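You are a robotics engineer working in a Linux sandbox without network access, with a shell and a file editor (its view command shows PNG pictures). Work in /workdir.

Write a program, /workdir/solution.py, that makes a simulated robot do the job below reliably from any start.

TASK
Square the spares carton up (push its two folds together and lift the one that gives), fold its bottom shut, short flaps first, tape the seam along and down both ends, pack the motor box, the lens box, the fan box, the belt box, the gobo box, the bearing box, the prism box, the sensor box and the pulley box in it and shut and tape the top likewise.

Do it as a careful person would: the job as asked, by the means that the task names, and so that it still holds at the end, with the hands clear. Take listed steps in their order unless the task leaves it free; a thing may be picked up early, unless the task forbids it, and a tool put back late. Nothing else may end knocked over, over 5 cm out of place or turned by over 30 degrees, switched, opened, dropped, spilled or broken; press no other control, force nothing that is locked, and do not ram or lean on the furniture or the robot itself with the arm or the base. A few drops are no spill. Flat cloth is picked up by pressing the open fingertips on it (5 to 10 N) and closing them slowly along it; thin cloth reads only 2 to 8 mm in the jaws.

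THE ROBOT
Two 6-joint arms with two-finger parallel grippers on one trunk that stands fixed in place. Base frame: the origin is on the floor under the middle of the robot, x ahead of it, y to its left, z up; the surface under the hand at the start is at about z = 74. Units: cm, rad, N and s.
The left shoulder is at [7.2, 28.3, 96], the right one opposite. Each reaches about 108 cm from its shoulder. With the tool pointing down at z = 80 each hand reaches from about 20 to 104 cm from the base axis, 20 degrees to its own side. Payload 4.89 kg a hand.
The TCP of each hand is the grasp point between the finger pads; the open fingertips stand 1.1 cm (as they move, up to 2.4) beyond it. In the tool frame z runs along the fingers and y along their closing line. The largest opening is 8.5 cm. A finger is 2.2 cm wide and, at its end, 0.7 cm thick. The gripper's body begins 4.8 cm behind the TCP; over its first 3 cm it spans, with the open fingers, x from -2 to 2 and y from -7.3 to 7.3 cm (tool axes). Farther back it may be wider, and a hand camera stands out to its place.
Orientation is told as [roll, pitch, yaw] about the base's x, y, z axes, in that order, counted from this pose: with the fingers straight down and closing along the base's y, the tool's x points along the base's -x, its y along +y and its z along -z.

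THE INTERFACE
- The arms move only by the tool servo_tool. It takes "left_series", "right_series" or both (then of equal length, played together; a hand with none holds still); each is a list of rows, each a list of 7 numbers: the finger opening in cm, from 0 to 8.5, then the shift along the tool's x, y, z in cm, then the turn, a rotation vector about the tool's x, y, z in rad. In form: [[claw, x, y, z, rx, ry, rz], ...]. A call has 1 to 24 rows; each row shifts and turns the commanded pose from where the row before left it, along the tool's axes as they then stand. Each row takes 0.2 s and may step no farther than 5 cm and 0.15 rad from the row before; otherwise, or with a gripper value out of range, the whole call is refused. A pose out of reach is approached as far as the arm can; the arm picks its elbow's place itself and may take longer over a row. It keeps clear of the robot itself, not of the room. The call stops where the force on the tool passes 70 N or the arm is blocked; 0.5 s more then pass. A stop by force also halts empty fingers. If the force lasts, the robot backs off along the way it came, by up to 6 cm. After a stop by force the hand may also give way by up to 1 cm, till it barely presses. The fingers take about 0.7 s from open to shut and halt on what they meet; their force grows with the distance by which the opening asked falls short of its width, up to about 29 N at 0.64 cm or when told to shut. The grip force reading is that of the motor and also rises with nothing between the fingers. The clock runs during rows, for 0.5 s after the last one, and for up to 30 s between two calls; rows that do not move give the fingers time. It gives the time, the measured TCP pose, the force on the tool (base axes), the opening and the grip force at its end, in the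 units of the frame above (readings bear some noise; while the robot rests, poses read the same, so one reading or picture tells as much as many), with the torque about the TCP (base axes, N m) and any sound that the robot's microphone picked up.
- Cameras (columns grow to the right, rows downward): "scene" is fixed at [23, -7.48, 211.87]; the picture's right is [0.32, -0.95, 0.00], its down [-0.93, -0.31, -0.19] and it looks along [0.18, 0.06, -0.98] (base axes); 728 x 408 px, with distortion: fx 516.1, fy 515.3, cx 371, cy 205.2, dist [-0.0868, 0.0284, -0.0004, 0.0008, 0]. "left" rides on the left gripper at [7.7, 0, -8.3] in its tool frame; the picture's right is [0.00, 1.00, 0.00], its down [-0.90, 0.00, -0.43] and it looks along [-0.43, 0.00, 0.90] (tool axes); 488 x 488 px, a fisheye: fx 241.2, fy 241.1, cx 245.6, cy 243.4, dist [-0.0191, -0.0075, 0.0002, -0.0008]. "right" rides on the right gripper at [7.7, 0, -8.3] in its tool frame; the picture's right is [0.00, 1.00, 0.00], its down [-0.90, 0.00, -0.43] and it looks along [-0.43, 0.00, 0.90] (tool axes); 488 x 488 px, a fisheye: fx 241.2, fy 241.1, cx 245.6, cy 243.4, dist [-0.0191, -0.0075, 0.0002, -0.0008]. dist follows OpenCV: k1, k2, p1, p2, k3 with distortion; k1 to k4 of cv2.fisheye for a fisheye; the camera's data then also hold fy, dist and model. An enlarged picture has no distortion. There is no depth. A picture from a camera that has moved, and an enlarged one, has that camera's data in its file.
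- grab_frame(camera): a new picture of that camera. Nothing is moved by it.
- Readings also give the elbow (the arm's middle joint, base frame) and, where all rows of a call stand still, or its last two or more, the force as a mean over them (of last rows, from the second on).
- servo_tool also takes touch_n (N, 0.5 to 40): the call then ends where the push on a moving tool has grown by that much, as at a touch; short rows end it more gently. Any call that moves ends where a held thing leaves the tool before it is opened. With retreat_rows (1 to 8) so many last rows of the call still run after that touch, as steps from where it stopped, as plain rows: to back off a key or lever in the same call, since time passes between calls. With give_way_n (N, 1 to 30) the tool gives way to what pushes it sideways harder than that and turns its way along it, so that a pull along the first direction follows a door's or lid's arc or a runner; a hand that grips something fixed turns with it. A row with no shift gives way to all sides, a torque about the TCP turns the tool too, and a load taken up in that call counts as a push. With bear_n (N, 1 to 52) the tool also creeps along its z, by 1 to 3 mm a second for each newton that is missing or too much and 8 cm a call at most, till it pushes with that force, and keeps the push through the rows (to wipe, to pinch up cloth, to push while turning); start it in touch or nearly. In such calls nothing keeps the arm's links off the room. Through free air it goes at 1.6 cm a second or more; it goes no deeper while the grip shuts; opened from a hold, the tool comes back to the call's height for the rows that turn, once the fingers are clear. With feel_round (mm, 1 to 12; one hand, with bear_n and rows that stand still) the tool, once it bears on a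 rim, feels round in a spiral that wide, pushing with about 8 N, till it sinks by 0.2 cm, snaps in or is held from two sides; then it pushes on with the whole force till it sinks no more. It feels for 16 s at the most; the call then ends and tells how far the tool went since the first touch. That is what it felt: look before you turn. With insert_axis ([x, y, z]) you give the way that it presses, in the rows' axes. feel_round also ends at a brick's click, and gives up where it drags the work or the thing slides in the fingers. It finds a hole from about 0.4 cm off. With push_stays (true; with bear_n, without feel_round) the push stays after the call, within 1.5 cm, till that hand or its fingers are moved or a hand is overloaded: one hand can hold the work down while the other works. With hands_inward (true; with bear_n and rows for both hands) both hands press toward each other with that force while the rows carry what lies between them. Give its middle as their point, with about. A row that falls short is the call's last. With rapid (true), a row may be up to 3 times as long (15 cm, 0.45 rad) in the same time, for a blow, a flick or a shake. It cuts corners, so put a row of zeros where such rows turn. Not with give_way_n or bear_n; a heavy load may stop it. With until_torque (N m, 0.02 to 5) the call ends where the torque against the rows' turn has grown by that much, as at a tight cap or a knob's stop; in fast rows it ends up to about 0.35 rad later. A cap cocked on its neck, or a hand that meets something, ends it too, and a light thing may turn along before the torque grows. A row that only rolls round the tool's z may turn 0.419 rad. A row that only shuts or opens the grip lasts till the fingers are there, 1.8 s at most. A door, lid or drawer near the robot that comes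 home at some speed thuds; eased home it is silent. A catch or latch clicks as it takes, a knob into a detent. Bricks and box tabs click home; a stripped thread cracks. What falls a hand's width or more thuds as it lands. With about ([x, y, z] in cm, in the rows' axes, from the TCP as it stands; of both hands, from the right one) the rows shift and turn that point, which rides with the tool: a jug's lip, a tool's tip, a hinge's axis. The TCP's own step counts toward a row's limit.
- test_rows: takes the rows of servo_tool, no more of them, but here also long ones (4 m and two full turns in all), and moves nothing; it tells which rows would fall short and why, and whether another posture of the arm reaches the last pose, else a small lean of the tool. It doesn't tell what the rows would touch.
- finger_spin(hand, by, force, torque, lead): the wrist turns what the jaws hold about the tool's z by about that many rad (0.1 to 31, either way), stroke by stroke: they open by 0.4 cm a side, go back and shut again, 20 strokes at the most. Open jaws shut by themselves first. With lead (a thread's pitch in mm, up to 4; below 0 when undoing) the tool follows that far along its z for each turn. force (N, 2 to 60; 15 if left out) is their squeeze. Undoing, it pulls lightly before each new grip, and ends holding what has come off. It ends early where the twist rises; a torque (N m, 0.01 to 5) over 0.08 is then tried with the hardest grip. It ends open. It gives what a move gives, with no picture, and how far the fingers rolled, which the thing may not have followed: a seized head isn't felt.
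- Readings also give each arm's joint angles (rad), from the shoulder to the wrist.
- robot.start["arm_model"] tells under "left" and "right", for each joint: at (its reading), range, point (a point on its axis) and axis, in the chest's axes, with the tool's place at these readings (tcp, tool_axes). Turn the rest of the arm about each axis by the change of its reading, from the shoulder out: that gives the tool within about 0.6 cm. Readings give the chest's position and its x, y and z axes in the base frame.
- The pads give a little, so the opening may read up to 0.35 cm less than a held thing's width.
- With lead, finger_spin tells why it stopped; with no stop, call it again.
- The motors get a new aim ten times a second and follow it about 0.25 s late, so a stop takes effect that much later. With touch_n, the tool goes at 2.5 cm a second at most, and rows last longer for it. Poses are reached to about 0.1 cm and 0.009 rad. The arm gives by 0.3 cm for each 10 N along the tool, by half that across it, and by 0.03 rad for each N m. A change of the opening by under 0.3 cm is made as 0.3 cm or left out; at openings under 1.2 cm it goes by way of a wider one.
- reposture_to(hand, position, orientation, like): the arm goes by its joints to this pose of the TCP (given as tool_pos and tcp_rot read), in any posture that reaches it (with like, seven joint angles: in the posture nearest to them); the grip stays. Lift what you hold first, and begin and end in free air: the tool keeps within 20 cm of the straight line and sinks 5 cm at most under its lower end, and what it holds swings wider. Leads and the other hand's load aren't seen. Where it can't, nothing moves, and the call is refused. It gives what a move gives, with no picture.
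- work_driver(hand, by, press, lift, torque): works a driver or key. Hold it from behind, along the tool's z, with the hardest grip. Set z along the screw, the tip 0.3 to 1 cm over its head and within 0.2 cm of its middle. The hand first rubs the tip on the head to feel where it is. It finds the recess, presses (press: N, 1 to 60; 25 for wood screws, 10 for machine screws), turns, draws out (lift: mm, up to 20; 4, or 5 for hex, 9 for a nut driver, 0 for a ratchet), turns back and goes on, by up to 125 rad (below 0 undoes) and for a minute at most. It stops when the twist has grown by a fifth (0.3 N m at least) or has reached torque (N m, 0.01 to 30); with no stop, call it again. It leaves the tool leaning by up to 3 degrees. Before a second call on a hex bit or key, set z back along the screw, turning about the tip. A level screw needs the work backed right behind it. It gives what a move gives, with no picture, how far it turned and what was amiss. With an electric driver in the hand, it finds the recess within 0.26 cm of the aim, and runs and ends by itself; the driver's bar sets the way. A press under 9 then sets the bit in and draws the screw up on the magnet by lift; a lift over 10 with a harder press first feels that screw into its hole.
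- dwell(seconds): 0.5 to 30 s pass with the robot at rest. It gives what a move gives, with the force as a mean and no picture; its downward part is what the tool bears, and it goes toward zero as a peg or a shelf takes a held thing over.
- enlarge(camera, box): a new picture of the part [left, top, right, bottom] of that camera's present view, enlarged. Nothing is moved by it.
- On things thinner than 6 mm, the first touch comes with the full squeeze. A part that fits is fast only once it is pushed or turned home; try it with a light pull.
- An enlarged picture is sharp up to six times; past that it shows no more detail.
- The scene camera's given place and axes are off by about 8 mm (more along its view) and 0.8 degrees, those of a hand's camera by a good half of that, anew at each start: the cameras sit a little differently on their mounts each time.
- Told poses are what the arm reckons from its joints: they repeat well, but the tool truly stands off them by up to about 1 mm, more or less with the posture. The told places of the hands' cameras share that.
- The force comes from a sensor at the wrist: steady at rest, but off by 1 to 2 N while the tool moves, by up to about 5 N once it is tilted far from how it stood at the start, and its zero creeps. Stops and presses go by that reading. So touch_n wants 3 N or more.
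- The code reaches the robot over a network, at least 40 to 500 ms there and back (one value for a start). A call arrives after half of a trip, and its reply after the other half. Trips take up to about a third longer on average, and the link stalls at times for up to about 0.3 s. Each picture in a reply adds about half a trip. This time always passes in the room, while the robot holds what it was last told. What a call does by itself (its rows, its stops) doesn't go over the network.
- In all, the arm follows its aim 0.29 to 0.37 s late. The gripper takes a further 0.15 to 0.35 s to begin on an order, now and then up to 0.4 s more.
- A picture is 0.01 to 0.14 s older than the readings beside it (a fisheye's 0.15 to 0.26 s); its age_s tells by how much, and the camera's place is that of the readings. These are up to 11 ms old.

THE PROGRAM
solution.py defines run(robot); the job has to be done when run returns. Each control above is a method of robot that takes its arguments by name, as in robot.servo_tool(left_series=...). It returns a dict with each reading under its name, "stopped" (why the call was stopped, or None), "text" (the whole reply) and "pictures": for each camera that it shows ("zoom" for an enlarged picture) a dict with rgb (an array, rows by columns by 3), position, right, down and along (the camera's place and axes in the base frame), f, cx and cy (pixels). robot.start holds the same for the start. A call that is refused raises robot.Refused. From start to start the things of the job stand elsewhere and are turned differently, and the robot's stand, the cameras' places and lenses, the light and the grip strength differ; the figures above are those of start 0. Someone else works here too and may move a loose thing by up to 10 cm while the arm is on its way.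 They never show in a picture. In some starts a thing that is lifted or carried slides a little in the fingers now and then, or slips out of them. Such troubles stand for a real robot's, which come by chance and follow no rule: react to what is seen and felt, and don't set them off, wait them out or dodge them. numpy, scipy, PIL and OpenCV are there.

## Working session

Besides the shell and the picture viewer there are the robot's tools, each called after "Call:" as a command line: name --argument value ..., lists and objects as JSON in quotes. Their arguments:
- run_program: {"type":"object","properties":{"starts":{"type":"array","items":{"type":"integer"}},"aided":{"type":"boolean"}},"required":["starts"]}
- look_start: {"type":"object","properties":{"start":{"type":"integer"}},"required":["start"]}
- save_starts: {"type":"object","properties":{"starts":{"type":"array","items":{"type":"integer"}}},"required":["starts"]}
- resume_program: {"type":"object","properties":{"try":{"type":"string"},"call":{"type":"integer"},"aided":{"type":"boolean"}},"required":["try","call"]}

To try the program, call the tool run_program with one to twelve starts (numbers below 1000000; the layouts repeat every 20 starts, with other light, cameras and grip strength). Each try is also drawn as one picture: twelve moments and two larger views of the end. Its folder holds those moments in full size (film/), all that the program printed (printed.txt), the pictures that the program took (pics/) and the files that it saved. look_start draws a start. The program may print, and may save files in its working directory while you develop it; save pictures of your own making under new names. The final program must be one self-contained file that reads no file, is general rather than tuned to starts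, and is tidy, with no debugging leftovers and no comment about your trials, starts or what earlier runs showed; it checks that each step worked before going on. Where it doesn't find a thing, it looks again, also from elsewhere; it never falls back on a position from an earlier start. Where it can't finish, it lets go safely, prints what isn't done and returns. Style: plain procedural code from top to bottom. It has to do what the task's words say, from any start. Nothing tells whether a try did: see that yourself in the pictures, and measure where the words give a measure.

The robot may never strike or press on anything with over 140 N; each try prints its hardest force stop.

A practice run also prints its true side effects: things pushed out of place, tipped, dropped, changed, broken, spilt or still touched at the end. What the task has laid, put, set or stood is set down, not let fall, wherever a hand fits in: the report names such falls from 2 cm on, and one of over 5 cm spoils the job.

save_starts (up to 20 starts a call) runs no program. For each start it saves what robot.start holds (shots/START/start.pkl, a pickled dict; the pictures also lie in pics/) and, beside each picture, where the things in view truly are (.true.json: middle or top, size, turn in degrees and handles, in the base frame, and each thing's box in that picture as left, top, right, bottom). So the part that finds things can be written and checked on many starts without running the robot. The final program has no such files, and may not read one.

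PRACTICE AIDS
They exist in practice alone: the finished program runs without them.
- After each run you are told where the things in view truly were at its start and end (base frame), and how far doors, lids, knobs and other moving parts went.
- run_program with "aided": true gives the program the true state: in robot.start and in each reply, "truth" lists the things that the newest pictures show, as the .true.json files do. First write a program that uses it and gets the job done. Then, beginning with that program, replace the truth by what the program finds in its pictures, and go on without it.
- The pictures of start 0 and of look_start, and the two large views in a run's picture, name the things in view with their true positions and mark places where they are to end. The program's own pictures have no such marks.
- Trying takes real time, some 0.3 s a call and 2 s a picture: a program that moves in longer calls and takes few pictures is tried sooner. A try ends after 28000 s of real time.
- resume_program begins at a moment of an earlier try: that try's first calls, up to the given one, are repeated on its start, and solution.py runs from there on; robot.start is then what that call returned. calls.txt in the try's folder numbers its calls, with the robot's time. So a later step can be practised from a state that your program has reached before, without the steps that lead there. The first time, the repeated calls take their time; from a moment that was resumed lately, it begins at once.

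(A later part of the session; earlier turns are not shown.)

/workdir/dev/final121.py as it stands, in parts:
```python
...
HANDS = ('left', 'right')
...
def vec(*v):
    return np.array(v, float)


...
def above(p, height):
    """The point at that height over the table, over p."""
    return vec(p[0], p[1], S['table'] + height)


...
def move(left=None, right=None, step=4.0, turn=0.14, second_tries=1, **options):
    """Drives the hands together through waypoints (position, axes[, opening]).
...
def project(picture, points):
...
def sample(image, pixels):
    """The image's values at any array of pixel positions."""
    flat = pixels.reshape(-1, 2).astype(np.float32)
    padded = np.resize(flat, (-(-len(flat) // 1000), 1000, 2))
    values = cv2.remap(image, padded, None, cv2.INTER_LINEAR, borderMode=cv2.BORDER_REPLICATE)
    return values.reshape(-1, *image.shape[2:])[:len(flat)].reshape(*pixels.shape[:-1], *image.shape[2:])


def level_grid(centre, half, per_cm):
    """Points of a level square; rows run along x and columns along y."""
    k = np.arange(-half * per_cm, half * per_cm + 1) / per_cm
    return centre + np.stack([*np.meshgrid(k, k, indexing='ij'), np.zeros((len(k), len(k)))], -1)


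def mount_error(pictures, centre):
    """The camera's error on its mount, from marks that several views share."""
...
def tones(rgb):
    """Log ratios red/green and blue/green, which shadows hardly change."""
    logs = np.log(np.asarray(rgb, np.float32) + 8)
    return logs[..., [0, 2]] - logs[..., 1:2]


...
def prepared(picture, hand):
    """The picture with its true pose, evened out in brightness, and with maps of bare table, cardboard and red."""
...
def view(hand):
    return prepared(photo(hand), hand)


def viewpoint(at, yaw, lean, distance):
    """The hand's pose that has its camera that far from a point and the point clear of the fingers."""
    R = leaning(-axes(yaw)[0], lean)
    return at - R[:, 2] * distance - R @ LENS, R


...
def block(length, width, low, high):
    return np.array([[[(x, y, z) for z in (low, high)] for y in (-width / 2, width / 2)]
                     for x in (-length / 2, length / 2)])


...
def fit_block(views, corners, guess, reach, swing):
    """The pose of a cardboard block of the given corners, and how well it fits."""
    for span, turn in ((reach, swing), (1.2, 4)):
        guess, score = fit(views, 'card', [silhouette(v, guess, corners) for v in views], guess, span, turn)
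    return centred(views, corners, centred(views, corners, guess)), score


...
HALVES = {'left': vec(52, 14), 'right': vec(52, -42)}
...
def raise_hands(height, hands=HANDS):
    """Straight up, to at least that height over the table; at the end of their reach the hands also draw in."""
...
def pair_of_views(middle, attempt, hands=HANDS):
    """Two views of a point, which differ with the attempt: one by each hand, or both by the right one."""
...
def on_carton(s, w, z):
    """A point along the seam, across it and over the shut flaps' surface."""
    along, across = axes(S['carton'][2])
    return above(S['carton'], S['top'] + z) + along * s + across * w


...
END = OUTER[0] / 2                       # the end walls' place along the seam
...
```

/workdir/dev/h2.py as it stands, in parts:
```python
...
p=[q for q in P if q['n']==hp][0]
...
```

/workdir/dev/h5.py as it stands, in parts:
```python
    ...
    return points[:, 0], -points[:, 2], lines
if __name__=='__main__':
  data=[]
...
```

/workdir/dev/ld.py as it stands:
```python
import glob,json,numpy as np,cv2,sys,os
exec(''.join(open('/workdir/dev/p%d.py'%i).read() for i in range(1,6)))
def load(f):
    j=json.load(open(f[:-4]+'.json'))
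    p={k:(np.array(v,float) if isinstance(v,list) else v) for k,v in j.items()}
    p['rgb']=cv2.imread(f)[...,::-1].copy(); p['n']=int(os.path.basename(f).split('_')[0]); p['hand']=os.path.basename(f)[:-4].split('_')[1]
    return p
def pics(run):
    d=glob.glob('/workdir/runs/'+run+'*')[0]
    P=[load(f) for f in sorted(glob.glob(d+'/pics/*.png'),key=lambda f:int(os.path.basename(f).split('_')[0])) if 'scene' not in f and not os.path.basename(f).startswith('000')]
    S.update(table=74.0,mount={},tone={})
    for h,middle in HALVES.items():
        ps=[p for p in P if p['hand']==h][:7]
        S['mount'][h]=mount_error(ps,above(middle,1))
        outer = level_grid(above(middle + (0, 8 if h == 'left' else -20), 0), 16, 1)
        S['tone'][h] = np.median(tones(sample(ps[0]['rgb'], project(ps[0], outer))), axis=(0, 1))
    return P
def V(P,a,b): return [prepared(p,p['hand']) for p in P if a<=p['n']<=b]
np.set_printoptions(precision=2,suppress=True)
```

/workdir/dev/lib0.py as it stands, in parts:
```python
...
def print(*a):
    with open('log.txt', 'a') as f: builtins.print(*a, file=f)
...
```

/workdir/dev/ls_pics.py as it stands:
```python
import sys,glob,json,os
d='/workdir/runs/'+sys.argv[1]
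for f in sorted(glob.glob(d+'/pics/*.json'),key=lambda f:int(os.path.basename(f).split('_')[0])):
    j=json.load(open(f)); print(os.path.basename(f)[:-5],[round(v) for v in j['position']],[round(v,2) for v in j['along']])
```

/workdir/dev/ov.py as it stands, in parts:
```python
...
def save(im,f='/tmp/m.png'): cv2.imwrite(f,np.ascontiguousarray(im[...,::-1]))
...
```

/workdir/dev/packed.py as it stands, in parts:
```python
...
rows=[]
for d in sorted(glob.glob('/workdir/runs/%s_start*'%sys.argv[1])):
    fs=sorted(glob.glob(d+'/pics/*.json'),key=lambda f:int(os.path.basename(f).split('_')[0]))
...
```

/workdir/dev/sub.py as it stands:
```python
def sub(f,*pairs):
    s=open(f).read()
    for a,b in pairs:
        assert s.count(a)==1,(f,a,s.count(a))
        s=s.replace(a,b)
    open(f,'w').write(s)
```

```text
truly, at the start (base frame, cm): spares carton middle [52.3, -21.5, 74.2], turned -83.0 degrees; motor box middle [70.0, 3.0, 75.8], turned 0.0 degrees; spares carton inside top [48.1, -22.0, 81.8], turned -83.0 degrees; lens box middle [78.8, 9.7, 75.6], turned 93.0 degrees; fan box middle [46.1, 18.0, 75.2], turned -71.0 degrees; belt box middle [55.7, 12.4, 75.1], turned 49.0 degrees; gobo box middle [62.3, 25.5, 75.0], turned 76.0 degrees; bearing box middle [80.1, -0.8, 75.4], turned -131.0 degrees; prism box middle [54.9, 22.0, 75.5], turned 81.0 degrees; sensor box middle [41.7, -2.6, 75.0], turned -108.0 degrees; pulley box middle [51.1, 0.7, 75.3], turned -124.0 degrees; spares carton back top flap middle [62.7, -35.4, 75.1], turned to 0.0 degrees (shut 90.0, open 0.0); spares carton front top flap middle [60.9, -20.5, 74.2], turned to 0.0 degrees (shut 90.0, open 0.0); spares carton left top flap middle [60.1, -17.0, 74.8], turned to 0.0 degrees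 (shut 90.0, open 0.0); spares carton back wall middle [54.1, -36.4, 75.1], turned to 178.0 degrees (shut 90.0, open 0.0); spares carton left wall middle [51.9, -18.0, 74.8], turned to 2.0 degrees (shut 90.0, open 0.0)
truly, at the end (base frame, cm): spares carton middle [56.5, -10.6, 79.0], turned -56.0 degrees; spares carton right top flap middle [54.3, -21.2, 83.4], turned to 90.0 degrees (shut 90.0, open 0.0); spares carton left top flap middle [46.1, -9.0, 83.4], turned to 90.0 degrees (shut 90.0, open 0.0); spares carton right wall middle [56.5, -24.3, 79.0], turned to 88.7 degrees (shut 90.0, open 0.0); spares carton left wall middle [43.9, -5.9, 79.0], turned to 88.7 degrees (shut 90.0, open 0.0); spares carton back top flap middle [47.1, -17.4, 83.8], turned to 90.3 degrees (shut 90.0, open 0.0); spares carton front top flap middle [53.3, -12.8, 83.8], turned to 90.3 degrees (shut 90.0, open 0.0); spares carton back wall middle [44.0, -19.6, 79.0], turned to 91.3 degrees (shut 90.0, open 0.0); red tape gun middle [56.0, -56.8, 76.9], turned 22.0 degrees; carton leaflet middle [94.8, -29.4, 87.3], turned -92.0 degrees
truly, parts that move: spares carton back top flap turns from 90 (shut) to 0 (open) degrees: 0 at the start, 0 to 90.4 on the way, 90.3 at the end; spares carton front top flap turns from 90 (shut) to 0 (open) degrees: 0 at the start, 0 to 90.3 on the way, 90.3 at the end; spares carton left top flap turns from 90 (shut) to 0 (open) degrees: 0 at the start, 0 to 91.2 on the way, 90 at the end; spares carton back wall turns from 90 (shut) to 0 (open) degrees: 178 at the start, 70.3 to 178 on the way, 91.3 at the end; spares carton left wall turns from 90 (shut) to 0 (open) degrees: 2 at the start, 2 to 109.7 on the way, 88.7 at the end; spares carton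 back bottom flap turns from 90 (shut) to 0 (open) degrees: 0 at the start, 0 to 90.2 on the way, 89.9 at the end; spares carton left bottom flap turns from 90 (shut) to 0 (open) degrees: 0 at the start, 0 to 92.2 on the way, 89.7 at the end; spares carton right wall turns from 90 (shut) to 0 (open) degrees: 2 at the start, 2 to 90 on the way, 88.7 at the end
The carton is packed, and taped at the bottom and the top.

start 723: the program ran to its end; ended at 1254 s after 773 calls; force stops 0; side effects: none; picture: runs/127_start723/film.png
truly, at the start (base frame, cm): spares carton middle [50.0, -22.2, 74.2], turned -72.0 degrees; motor box middle [56.9, 13.8, 75.8], turned -168.0 degrees; spares carton inside top [46.0, -23.6, 81.8], turned -72.0 degrees; lens box middle [43.0, 15.8, 75.6], turned 17.0 degrees; fan box middle [67.1, -15.1, 75.2], turned 47.0 degrees; belt box middle [71.0, -6.6, 75.1], turned -129.0 degrees; gobo box middle [41.1, 5.8, 75.0], turned 103.0 degrees; bearing box middle [55.0, -3.4, 75.4], turned 86.0 degrees; prism box middle [65.4, 8.4, 75.5], turned 27.0 degrees; sensor box middle [41.5, -2.2, 75.0], turned -95.0 degrees; pulley box middle [49.7, 8.3, 75.3], turned 84.0 degrees; spares carton back wall middle [54.8, -36.4, 75.1], turned to 178.0 degrees (shut 90.0, open 0.0); spares carton back top flap middle [62.9, -33.7, 75.1], turned to 0.0 degrees (shut 90.0, open 0.0); spares carton back bottom flap middle [46.6, -39.2, 75.1], turned to 0.0 degrees (shut 90.0, open 0.0); spares carton front top flap middle [58.2, -19.5, 74.2], turned to 0.0 degrees (shut 90.0, open 0.0); spares carton left wall middle [48.9, -18.9, 74.8], turned to 2.0 degrees (shut 90.0, open 0.0)
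truly, at the end (base frame, cm): spares carton middle [56.6, -10.6, 79.0], turned -56.0 degrees; spares carton right top flap middle [54.4, -21.1, 83.4], turned to 90.0 degrees (shut 90.0, open 0.0); spares carton left top flap middle [46.2, -8.9, 83.4], turned to 90.0 degrees (shut 90.0, open 0.0); spares carton right wall middle [56.6, -24.3, 79.0], turned to 88.7 degrees (shut 90.0, open 0.0); spares carton left wall middle [44.0, -5.8, 79.0], turned to 88.7 degrees (shut 90.0, open 0.0); spares carton back top flap middle [47.2, -17.3, 83.8], turned to 90.3 degrees (shut 90.0, open 0.0); spares carton front top flap middle [53.4, -12.7, 83.8], turned to 90.3 degrees (shut 90.0, open 0.0); spares carton back wall middle [44.0, -19.5, 79.0], turned to 91.3 degrees (shut 90.0, open 0.0); red tape gun middle [56.2, -54.8, 76.9], turned 7.0 degrees; carton leaflet middle [93.8, -23.2, 87.3], turned -88.0 degrees
truly, parts that move: spares carton back wall turns from 90 (shut) to 0 (open) degrees: 178 at the start, 70.8 to 178 on the way, 91.3 at the end; spares carton back top flap turns from 90 (shut) to 0 (open) degrees: 0 at the start, 0 to 90.4 on the way, 90.3 at the end; spares carton back bottom flap turns from 90 (shut) to 0 (open) degrees: 0 at the start, 0 to 90.3 on the way, 90 at the end; spares carton front top flap turns from 90 (shut) to 0 (open) degrees: 0 at the start, 0 to 90.3 on the way, 90.3 at the end; spares carton left wall turns from 90 (shut) to 0 (open) degrees: 2 at the start, 2 to 109.2 on the way, 88.7 at the end; spares carton left top flap turns from 90 (shut) to 0 (open) degrees: 0 at the start, 0 to 91.8 on the way, 90 at the end; spares carton left bottom flap turns from 90 (shut) to 0 (open) degrees: 0 at the start, 0 to 92.4 on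 the way, 89.7 at the end; spares carton front bottom flap turns from 90 (shut) to 0 (open) degrees: 0 at the start, 0 to 90.5 on the way, 90 at the end
The carton is packed, and taped at the bottom and the top.
```

```bash
cd /workdir/dev; cat ../runs/127_start716/printed.txt; cat > tv.py <<'E'
import sys,glob,json,os
from PIL import Image, ImageDraw
d='/workdir/runs/'+sys.argv[1]
fs=sorted(glob.glob(d+'/pics/*_left.png'),key=lambda f:int(os.path.basename(f).split('_')[0])); pairs=[]
for f in fs:
    n=int(os.path.basename(f).split('_')[0]); g=d+'/pics/%03d_right.png'%(n+1)
    j=json.load(open(f[:-4]+'.json'))
    if os.path.exists(g) and n>60 and j['position'][2]<103 and j['along'][2]>-0.8 and j['along'][1]<-0.2: pairs+=[f,g]
w=400; W=Image.new('RGB',(w*4,w*((len(pairs)+3)//4)))
for k,f in enumerate(pairs):
    im=Image.open(f).convert('RGB').crop((130,20,400,290)).resize((w,w),Image.LANCZOS); ImageDraw.Draw(im).text((3,3),os.path.basename(f),fill=(255,255,0)); W.paste(im,((k%4)*w,(k//4)*w))
W.save('/tmp/m.png'); print([os.path.basename(f) for f in pairs])
E
python3 tv.py 127_start716; grep -c reposture ../runs/127_start7*/calls.txt
```

```text
Stopped because the seam could not be shut and taped. Not done: shutting and taping the bottom, turning the carton upright, packing the boxes, shutting and taping the top.
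['367_left.png', '368_right.png', '529_left.png', '530_right.png', '688_left.png', '689_right.png', '846_left.png', '847_right.png']
../runs/127_start712/calls.txt:4
../runs/127_start713/calls.txt:4
../runs/127_start714/calls.txt:4
../runs/127_start715/calls.txt:4
../runs/127_start716/calls.txt:8
../runs/127_start717/calls.txt:4
../runs/127_start718/calls.txt:4
../runs/127_start719/calls.txt:4
../runs/127_start720/calls.txt:4
../runs/127_start721/calls.txt:4
../runs/127_start722/calls.txt:4
../runs/127_start723/calls.txt:4
```

View /tmp/m.png

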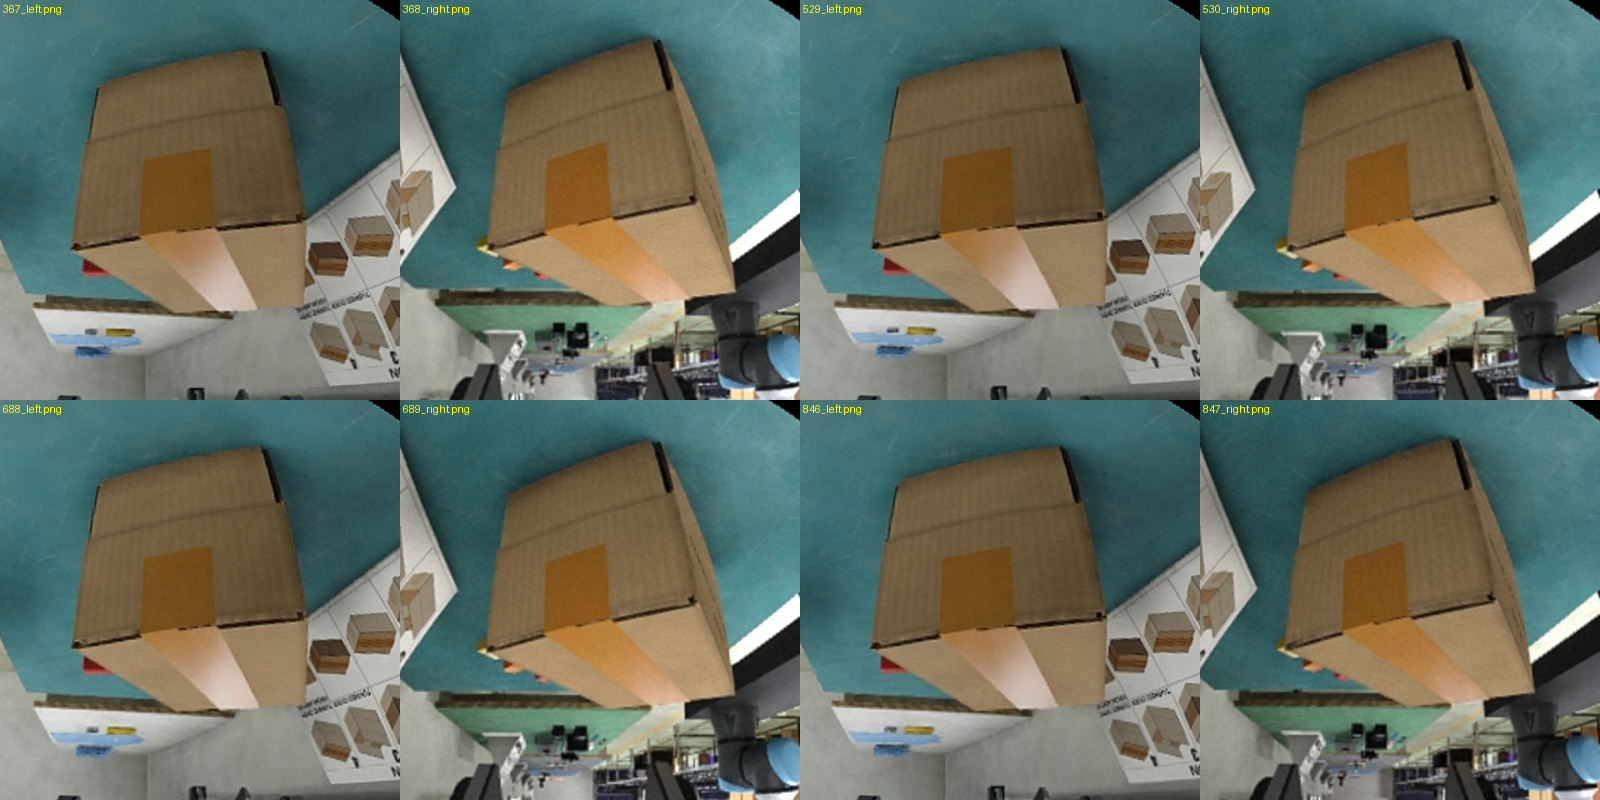

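```bash
cd /workdir/dev; cat h2.py | head -60; cat > tapeoff.py <<'E'
# offline: margins of the tape check with the low views alone and with the steep pair
import sys,glob,json,os,pickle,numpy as np, importlib.util
from PIL import Image
from multiprocessing import Pool
sp=importlib.util.spec_from_file_location('sol','/workdir/dev/final121.py'); m=importlib.util.module_from_spec(sp); sp.loader.exec_module(m)
def load(f):
    j=json.load(open(f[:-4]+'.json')); p={k:(np.array(v,float) if isinstance(v,list) else v) for k,v in j.items()}; p['rgb']=np.array(Image.open(f).convert('RGB')); return p
def one(d):
    S=m.S; S.update(table=74.0,mount={},tone={})
    num=lambda f:int(os.path.basename(f).split('_')[0])
    F={h:sorted(glob.glob(d+'/pics/*_%s.png'%h),key=num) for h in m.HANDS}
    for h,mid in m.HALVES.items():
        ps=[load(f) for f in F[h][1:8]]
        S['mount'][h]=m.mount_error(ps,m.above(mid,1))
        outer=m.level_grid(m.above(mid+(0,8 if h=='left' else -20),0),16,1)
        S['tone'][h]=np.median(m.tones(m.sample(ps[0]['rgb'],m.project(ps[0],outer))),axis=(0,1))
    out=[]
    for i,f in enumerate(F['left']):
        n=num(f); g=d+'/pics/%03d_right.png'%(n+1); j=json.load(open(f[:-4]+'.json'))
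        if os.path.exists(g) and n>60 and j['position'][2]<103 and j['along'][2]>-0.8 and j['along'][1]<-0.2:
            top=17.45 if j['position'][2]>98 else 10.2
            k=F['right'].index(g)
            vs=[m.prepared(load(x),h) for x,h in ((f,'left'),(g,'right'),(F['left'][i-1],'left'),(F['right'][k-1],'right'))]
            mid=(vs[2]['position']+vs[3]['position'])/2
            S['top']=top; S['carton'],sc=m.fit_block(vs[2:],m.block(*m.OUTER,0,top),m.vec(mid[0]+3.5,mid[1],-55),12,30)
            spots=[(s,0) for s in range(-10,11,2)]+[(s,-z) for s in (-m.END,m.END) for z in np.linspace(1,5,5)]
            pts=np.array([[m.on_carton(s,w,z) for w in (-1.3,0,1.3,-5,5,-6,-4,4,6)] for s,z in spots])
            O=np.array([m.tones(m.sample(v['smooth'],m.project(v,pts)))@(1,-1) for v in vs])
            out.append((os.path.basename(d),n,top,sc,O))
    return out
if __name__=='__main__':
    ds=[d for r in sys.argv[1:] for d in sorted(glob.glob('/workdir/runs/%s_start*'%r))]
    with Pool(2) as p: R=sum(p.map(one,ds),[])
    pickle.dump(R,open('/tmp/tape.pkl','wb'))
E
OMP_NUM_THREADS=1 OPENBLAS_NUM_THREADS=1 timeout 570 python3 tapeoff.py 103 114 121 127
```

```text
# python3 h2.py RUN call handle_pic gun_from gun_to carton_from carton_to top
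from ld import *
import ld,pickle,zlib,base64
run=sys.argv[1]; n0,hp,g0,g1,c0,c1=map(int,sys.argv[2:8]); top=float(sys.argv[8])
P=pics(run)
Cl=np.column_stack([(0,1,0),(-0.90,0,-0.43),(-0.43,0,0.90)]).astype(float); Cl/=np.linalg.norm(Cl,axis=0)
p=[q for q in P if q['n']==hp][0]
R=np.column_stack([p['right'],p['down'],p['along']])@Cl.T
ld.view=lambda h: prepared(p,h); ld.pose=lambda h:(p['position']-R@LENS,R)
S['handle']=ld.handle_in_jaws()
S['gun']=find_gun(V(P,g0,g1),vec(54,-55,10),20,60)
S['carton'],sc=fit_block(V(P,c0,c1),block(*OUTER,0,top),vec(50,-15,-55),12,30)
S.update(top=top,bench=vec(50,-15,-82),slide=(0,0),opening={'left':7.0,'right':0})
print(S['gun'],S['carton'],sc)
open('st.py','w').write('BLOB=%r\nN0=%d\n'%(base64.b64encode(zlib.compress(pickle.dumps(S))),n0))
```

```bash
cd /workdir/dev; cat > tapeev.py <<'E'
import pickle,numpy as np
R=pickle.load(open('/tmp/tape.pkl','rb')); print(len(R))
vis=np.array([[1]*11+[1]*5+[0]*5,[1]*11+[0]*5+[1]*5,[1]*11+[0]*10,[1]*11+[0]*10])
rows=[]
for d,n,top,sc,O in R:
    c=(np.median(O[...,:3],axis=-1)-O[...,3:5].mean(-1))*vis
    neg=(np.median(O[...,[3,5,6]],axis=-1)-O[...,[4,7,8]].mean(-1))*vis   # bare card against bare card
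    rows.append((c[:2,:11].max(0).min(),c[:,:11].max(0).min(),c[2:,:11].max(0).min(),c[:2,11:].max(0).min(),np.abs(neg).max(),np.abs(neg[:,:11]).max(0).min(),d,n,top,sc))
rows.sort()
print('low  all4 steep ends  bare-max')
for r in rows[:14]: print('%.2f %.2f %.2f %.2f %.2f %.2f %s %d %.1f %.2f'%r)
A=np.array([r[:6] for r in rows]); print('min',A.min(0).round(2),'median',np.median(A,0).round(2),'max',A.max(0).round(2))
print('lowest ends'); 
for r in sorted(rows,key=lambda r:r[3])[:5]: print('%.2f %.2f %.2f %.2f %.2f %.2f %s %d %.1f %.2f'%r)
print('lowest all4'); 
for r in sorted(rows,key=lambda r:r[1])[:5]: print('%.2f %.2f %.2f %.2f %.2f %.2f %s %d %.1f %.2f'%r)
E
python3 tapeev.py
```

```text
104
low  all4 steep ends  bare-max
-0.05 0.86 0.86 0.71 0.34 0.01 127_start716 846 17.4 0.89
-0.03 0.84 0.84 0.66 0.29 0.01 127_start716 688 17.4 0.90
-0.03 0.84 0.84 0.70 0.31 0.01 127_start716 367 17.4 0.92
-0.02 0.02 -0.00 0.00 0.33 0.04 114_start510 294 17.4 0.85
-0.01 0.85 0.85 0.68 0.34 0.01 127_start716 529 17.4 0.90
-0.01 -0.00 -0.00 -0.00 0.11 0.01 114_start509 666 17.4 0.89
-0.01 -0.00 -0.01 0.00 0.13 0.01 114_start509 1749 17.4 0.88
-0.01 -0.00 -0.01 0.01 0.11 0.01 114_start509 1029 17.4 0.87
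-0.01 -0.00 -0.01 0.01 0.11 0.00 114_start509 1390 17.4 0.90
0.01 0.03 -0.01 0.00 0.19 0.02 127_start719 291 17.4 0.88
0.26 0.87 0.87 0.68 0.46 0.01 103_start310 399 17.4 0.91
0.26 0.86 0.86 0.73 0.78 0.01 103_start310 810 10.2 0.94
0.29 0.78 0.78 0.55 0.31 0.02 103_start304 796 10.2 0.94
0.34 0.85 0.85 0.67 1.31 0.01 121_start703 803 10.2 0.95
min [-0.05 -0.   -0.01 -0.    0.08  0.  ] median [0.66 0.81 0.5  0.62 0.31 0.01] max [0.89 0.91 0.9  0.81 1.31 0.12]
lowest ends
-0.02 0.02 -0.00 0.00 0.33 0.04 114_start510 294 17.4 0.85
-0.01 -0.00 -0.00 -0.00 0.11 0.01 114_start509 666 17.4 0.89
0.01 0.03 -0.01 0.00 0.19 0.02 127_start719 291 17.4 0.88
0.75 0.75 0.41 -0.00 0.10 0.01 103_start306 619 17.4 0.97
0.76 0.76 0.36 -0.00 0.10 0.01 103_start306 457 17.4 0.96
lowest all4
-0.01 -0.00 -0.01 0.01 0.11 0.01 114_start509 1029 17.4 0.87
-0.01 -0.00 -0.00 -0.00 0.11 0.01 114_start509 666 17.4 0.89
-0.01 -0.00 -0.01 0.01 0.11 0.00 114_start509 1390 17.4 0.90
-0.01 -0.00 -0.01 0.00 0.13 0.01 114_start509 1749 17.4 0.88
-0.02 0.02 -0.00 0.00 0.33 0.04 114_start510 294 17.4 0.85
```

```bash
cd /workdir/dev; cat >> tapeev.py <<'E'
print('taped, lowest all4')
for r in sorted([r for r in rows if r[1]>0.06],key=lambda r:r[1])[:6]: print('%.2f %.2f %.2f %.2f %.2f %.2f %s %d %.1f %.2f'%r)
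print('taped, lowest ends')
for r in sorted([r for r in rows if r[1]>0.06],key=lambda r:r[3])[:8]: print('%.2f %.2f %.2f %.2f %.2f %.2f %s %d %.1f %.2f'%r)
print('untaped: highest spot on top')
for d,n,top,sc,O in R:
    c=(np.median(O[...,:3],axis=-1)-O[...,3:5].mean(-1))*vis
    if c[:,:11].max(0).min()<0.06: print(d,n,c.max(0).round(2))
E
python3 tapeev.py | sed -n '/taped, lowest all4/,$p'; grep -n "def is_taped" -A16 p4.py; python3 packed.py 127 2>&1 | tail -3; python3 ls_pics.py 127_start719 | awk -F_ '$1>200 && $1<400' | tr '\n' ';' | sed 's/ \[[-0-9.]*, [-0-9.]*, [-0-9.]*\];/; /g'
```

```text
taped, lowest all4
0.47 0.47 0.29 0.71 1.17 0.03 121_start711 801 10.2 0.95
0.47 0.50 0.38 0.63 0.25 0.01 121_start711 392 17.4 0.93
0.62 0.62 0.37 0.70 0.29 0.02 114_start507 821 10.2 0.89
0.61 0.62 0.56 0.66 0.15 0.01 114_start507 357 17.4 0.88
0.63 0.63 0.53 0.52 0.31 0.01 121_start702 381 17.4 0.94
0.64 0.64 0.34 0.70 0.25 0.03 121_start705 864 10.2 0.93
taped, lowest ends
0.75 0.75 0.41 -0.00 0.10 0.01 103_start306 619 17.4 0.97
0.76 0.76 0.36 -0.00 0.10 0.01 103_start306 457 17.4 0.96
0.54 0.76 0.76 0.26 0.28 0.01 103_start304 354 17.4 0.91
0.45 0.74 0.74 0.42 0.17 0.00 103_start317 299 17.4 0.88
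0.64 0.86 0.86 0.42 0.37 0.01 127_start712 418 17.4 0.94
0.40 0.83 0.83 0.43 0.24 0.01 121_start709 420 17.4 0.90
0.71 0.87 0.87 0.43 0.30 0.01 127_start723 424 17.4 0.91
0.73 0.82 0.82 0.46 0.23 0.01 127_start717 311 17.4 0.90
untaped: highest spot on top
114_start509 666 [ 0.02  0.01  0.01  0.01  0.    0.01  0.03  0.01 -0.    0.05  0.78  0.
  0.    0.    0.02  0.02  0.8   0.79  0.79  0.77  0.77]
114_start509 1029 [ 0.01 -0.    0.02  0.01  0.01  0.02  0.01  0.   -0.    0.04  0.75  0.01
  0.02  0.01  0.01  0.02  0.78  0.73  0.74  0.8   0.78]
114_start509 1390 [ 0.02  0.01  0.01  0.02  0.01  0.02  0.01  0.01 -0.    0.04  0.72  0.02
  0.02  0.01  0.04  0.02  0.81  0.73  0.75  0.79  0.76]
114_start509 1749 [ 0.01  0.02  0.01  0.01  0.02  0.01  0.02 -0.    0.    0.05  0.75  0.
  0.03  0.01  0.02  0.02  0.8   0.82  0.75  0.79  0.7 ]
114_start510 294 [ 0.21  0.07  0.06  0.06  0.2   0.19  0.03  0.21  0.06  0.02  0.04 -0.
 -0.   -0.    0.01  0.01  0.    0.01  0.    0.02  0.01]
127_start719 291 [ 0.06  0.09  0.12  0.19  0.11  0.08  0.07  0.09  0.09  0.08  0.03  0.
  0.   -0.   -0.    0.01  0.    0.    0.    0.    0.  ]
397:def is_taped(leg):
398-    """Whether orange tape shows all along the seam and that far down both ends."""
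399-    move(left=viewpoint(on_carton(-END, 0, -4), -75, 55, 24), right=viewpoint(on_carton(END, 0, -4), 95, 55, 24))
400-    spots = [(s, 0) for s in range(-10, 11, 2)] + [(s, -z) for s in (-END, END) for z in np.linspace(1, leg, 5)]
401-    points = np.array([[on_carton(s, w, z) for w in (-1.3, 0, 1.3, -5, 5)] for s, z in spots])
402-    contrast = []
403-    for hand, hidden_end in zip(HANDS, (END, -END)):
404-        v = view(hand)
405-        orange = tones(sample(v['smooth'], project(v, points))) @ (1, -1)
406-        visible = [s != hidden_end for s, _ in spots]
407-        contrast.append((np.median(orange[:, :3], axis=1) - orange[:, 3:].mean(1)) * visible)
408-    raise_hands(32)
409-    return np.max(contrast, axis=0).min() > 0.12
410-
411-
412-def seal(stance, top):
413-    """Shuts and tapes the upper end of the standing carton, whose flaps will lie at that height."""
    last=watch[-1]
         ~~~~~^^^^
IndexError: list index out of range
220_right [63, -34, 116]; 223_right [42, -37, 116]; 227_right [43, -65, 110]; 230_right [46, -57, 111]; 236_right [38, -59, 85]; 245_right [44, -65, 110]; 248_right [46, -57, 111]; 251_right [43, -68, 120]; 254_right [46, -57, 121]; 257_right [42, -70, 127]; 261_right [46, -57, 129]; 265_right [43, -65, 110]; 268_right [46, -57, 111]; 279_right [43, -65, 110]; 282_right [46, -57, 111]; 287_left [48, 5, 117]; 288_right [47, -35, 117]; 291_left [39, 13, 101]; 292_right [59, -44, 101]; 309_right [64, -34, 116]; 312_right [43, -37, 116]; 316_right [44, -65, 110]; 319_right [46, -57, 111]; 324_right [38, -59, 85]; 330_right [51, -63, 112]; 334_right [58, -41, 111]; 337_right [62, -46, 107]; 358_right [46, -24, 120]; 394_right [20, 13, 96]; 
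```

```bash
cd /workdir/dev; python3 - <<'E'
from sub import sub
sub('p4.py',('''    """Whether orange tape shows all along the seam and that far down both ends."""
    move(left=viewpoint(on_carton(-END, 0, -4), -75, 55, 24), right=viewpoint(on_carton(END, 0, -4), 95, 55, 24))
''','''    """Whether orange tape shows all along the seam and that far down both ends.

    Glare can hide the tape from one side, so the seam is seen from above and from both ends."""
    views = pair_of_views(above(S['carton'], S['top'] / 2), 0)
    move(left=viewpoint(on_carton(-END, 0, -4), -75, 55, 24), right=viewpoint(on_carton(END, 0, -4), 95, 55, 24))
    views += [view(h) for h in HANDS]
    raise_hands(32)
'''),('''    for hand, hidden_end in zip(HANDS, (END, -END)):
        v = view(hand)
''','''    for v, facing_end in zip(views, (None, None, -END, END)):
'''),('''visible = [s != hidden_end for s, _ in spots]''','''visible = [z == 0 or s == facing_end for s, z in spots]'''),
('''orange[:, 3:].mean(1)) * visible)
    raise_hands(32)
''','''orange[:, 3:].mean(1)) * visible)
'''))
E
grep -n "def is_taped" -A17 p4.py; ./mk.sh p1.py p2.py p3.py p4.py p5.py; awk 'length>120' ../solution.py; diff final121.py ../solution.py | wc -l
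python3 - <<'E'
s=open('/workdir/dev/packed.py').read().replace("    last=watch[-1]\n","    if not watch: print(d[-3:],'no packing'); continue\n    last=watch[-1]\n")
open('/workdir/dev/packed.py','w').write(s)
E
python3 packed.py 127 | cut -c1-110
```

```text
397:def is_taped(leg):
398-    """Whether orange tape shows all along the seam and that far down both ends.
399-
400-    Glare can hide the tape from one side, so the seam is seen from above and from both ends."""
401-    views = pair_of_views(above(S['carton'], S['top'] / 2), 0)
402-    move(left=viewpoint(on_carton(-END, 0, -4), -75, 55, 24), right=viewpoint(on_carton(END, 0, -4), 95, 55, 24))
403-    views += [view(h) for h in HANDS]
404-    raise_hands(32)
405-    spots = [(s, 0) for s in range(-10, 11, 2)] + [(s, -z) for s in (-END, END) for z in np.linspace(1, leg, 5)]
406-    points = np.array([[on_carton(s, w, z) for w in (-1.3, 0, 1.3, -5, 5)] for s, z in spots])
407-    contrast = []
408-    for v, facing_end in zip(views, (None, None, -END, END)):
409-        orange = tones(sample(v['smooth'], project(v, points))) @ (1, -1)
410-        visible = [z == 0 or s == facing_end for s, z in spots]
411-        contrast.append((np.median(orange[:, :3], axis=1) - orange[:, 3:].mean(1)) * visible)
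412-    return np.max(contrast, axis=0).min() > 0.12
413-
414-
21
712 watches 10 left looks in packing 9 gun grips ['267', '286', '702'] searches [] pair ['665_left', '666_righ
713 watches 10 left looks in packing 9 gun grips ['262', '675'] searches ['114'] pair ['638_left', '639_right'
714 watches 10 left looks in packing 10 gun grips ['221', '637'] searches [] pair ['601_left', '602_right']
715 watches 10 left looks in packing 9 gun grips ['265', '671'] searches [] pair ['636_left', '637_right']
716 no packing
717 watches 10 left looks in packing 16 gun grips ['180', '626'] searches ['440'] pair ['591_left', '592_right
718 watches 10 left looks in packing 10 gun grips ['214', '639'] searches [] pair ['603_left', '604_right']
719 watches 11 left looks in packing 18 gun grips ['236', '324', '793'] searches ['689'] pair ['757_left', '75
720 watches 10 left looks in packing 9 gun grips ['264', '675'] searches ['098'] pair ['639_left', '640_right'
721 watches 10 left looks in packing 9 gun grips ['324', '730'] searches ['173'] pair ['694_left', '695_right'
722 watches 10 left looks in packing 10 gun grips ['282', '695'] searches ['102'] pair ['661_left', '662_right
723 watches 10 left looks in packing 9 gun grips ['296', '707'] searches ['064'] pair ['670_left', '671_right'
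```

Call:
run_program --starts '[716]' --aided false

```text
start 716: the program ran to its end; ended at 1165 s after 738 calls; force stops 0; side effects: none; picture: runs/128_start716/film.png
truly, at the start (base frame, cm): spares carton middle [38.2, -17.9, 74.2], turned -81.0 degrees; motor box middle [34.0, 14.3, 75.8], turned -156.0 degrees; spares carton inside top [34.0, -18.5, 81.8], turned -81.0 degrees; lens box middle [52.6, 25.1, 75.6], turned -113.0 degrees; fan box middle [60.4, 12.8, 75.2], turned 161.0 degrees; belt box middle [67.4, 5.1, 75.1], turned -145.0 degrees; gobo box middle [54.3, 5.0, 75.0], turned -159.0 degrees; bearing box middle [58.4, -3.3, 75.4], turned -64.0 degrees; prism box middle [44.7, 15.6, 75.5], turned 68.0 degrees; sensor box middle [65.3, 25.9, 75.0], turned 142.0 degrees; pulley box middle [44.2, -1.2, 75.3], turned 114.0 degrees; spares carton back top flap middle [49.0, -31.4, 75.1], turned to 0.0 degrees (shut 90.0, open 0.0); spares carton back wall middle [40.5, -32.7, 75.1], turned to 178.0 degrees (shut 90.0, open 0.0); spares carton front top flap middle [46.7, -16.6, 74.2], turned to 0.0 degrees (shut 90.0, open 0.0); spares carton left top flap middle [45.8, -13.2, 74.8], turned to 0.0 degrees (shut 90.0, open 0.0); carton leaflet middle [81.9, -23.7, 87.3], turned -88.0 degrees
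truly, at the end (base frame, cm): spares carton middle [56.5, -10.7, 79.0], turned -56.0 degrees; spares carton right top flap middle [54.3, -21.3, 83.4], turned to 90.0 degrees (shut 90.0, open 0.0); spares carton left top flap middle [46.2, -9.0, 83.4], turned to 90.0 degrees (shut 90.0, open 0.0); spares carton right wall middle [56.5, -24.4, 79.0], turned to 88.6 degrees (shut 90.0, open 0.0); spares carton left wall middle [44.0, -5.9, 79.0], turned to 88.6 degrees (shut 90.0, open 0.0); spares carton back top flap middle [47.2, -17.5, 83.8], turned to 90.3 degrees (shut 90.0, open 0.0); spares carton front top flap middle [53.3, -12.8, 83.8], turned to 90.3 degrees (shut 90.0, open 0.0); spares carton back wall middle [44.0, -19.6, 79.0], turned to 91.4 degrees (shut 90.0, open 0.0); red tape gun middle [53.7, -50.6, 76.9], turned 9.0 degrees; carton leaflet middle [81.9, -23.7, 87.3], turned -88.0 degrees
truly, parts that move: spares carton back top flap turns from 90 (shut) to 0 (open) degrees: 0 at the start, 0 to 90.4 on the way, 90.3 at the end; spares carton back wall turns from 90 (shut) to 0 (open) degrees: 178 at the start, 71 to 178 on the way, 91.4 at the end; spares carton front top flap turns from 90 (shut) to 0 (open) degrees: 0 at the start, 0 to 90.3 on the way, 90.3 at the end; spares carton left top flap turns from 90 (shut) to 0 (open) degrees: 0 at the start, 0 to 91 on the way, 90 at the end; spares carton left wall turns from 90 (shut) to 0 (open) degrees: 2 at the start, 2 to 109 on the way, 88.6 at the end; spares carton right top flap turns from 90 (shut) to 0 (open) degrees: -0 at the start, -0 to 90.3 on the way, 90 at the end; spares carton right wall turns from 90 (shut) to 0 (open) degrees: 2 at the start, 2 to 89.7 on the way, 88.6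 at the end; spares carton right bottom flap turns from 90 (shut) to 0 (open) degrees: -0 at the start, -0 to 92 on the way, 89.7 at the end
The carton is packed, and taped at the bottom and the top.
```

```bash
cd /workdir/dev; cat > searches.py <<'E'
# for each search: the three left pictures before it and the first close look after it
import sys,glob,json,os
from PIL import Image, ImageDraw
rows=[]
for d in sorted(glob.glob('/workdir/runs/%s_start*'%sys.argv[1])):
    fs=sorted(glob.glob(d+'/pics/*_left.json'),key=lambda f:int(os.path.basename(f).split('_')[0])); J=[json.load(open(f)) for f in fs]
    for i,j in enumerate(J):
        if i>7 and j['position'][2]>119.5 and j['along'][2]<-0.94: rows.append([(d[-3:],fs[k]) for k in (i-3,i-2,i+4)])
w=260; W=Image.new('RGB',(w*6,int(w*0.75)*((len(rows)+1)//2)))
for k,r in enumerate(rows):
    for i,(n,f) in enumerate(r):
        im=Image.open(f[:-5]+'.png').convert('RGB').crop((50,20,440,312)).resize((w,int(w*0.75)),Image.LANCZOS); ImageDraw.Draw(im).text((3,3),n+' '+os.path.basename(f)[:3],fill=(255,255,0)); W.paste(im,(((k%2)*3+i)*w,(k//2)*int(w*0.75)))
W.save('/tmp/m.png')
E
python3 searches.py 127
```

```text
(no output)
```

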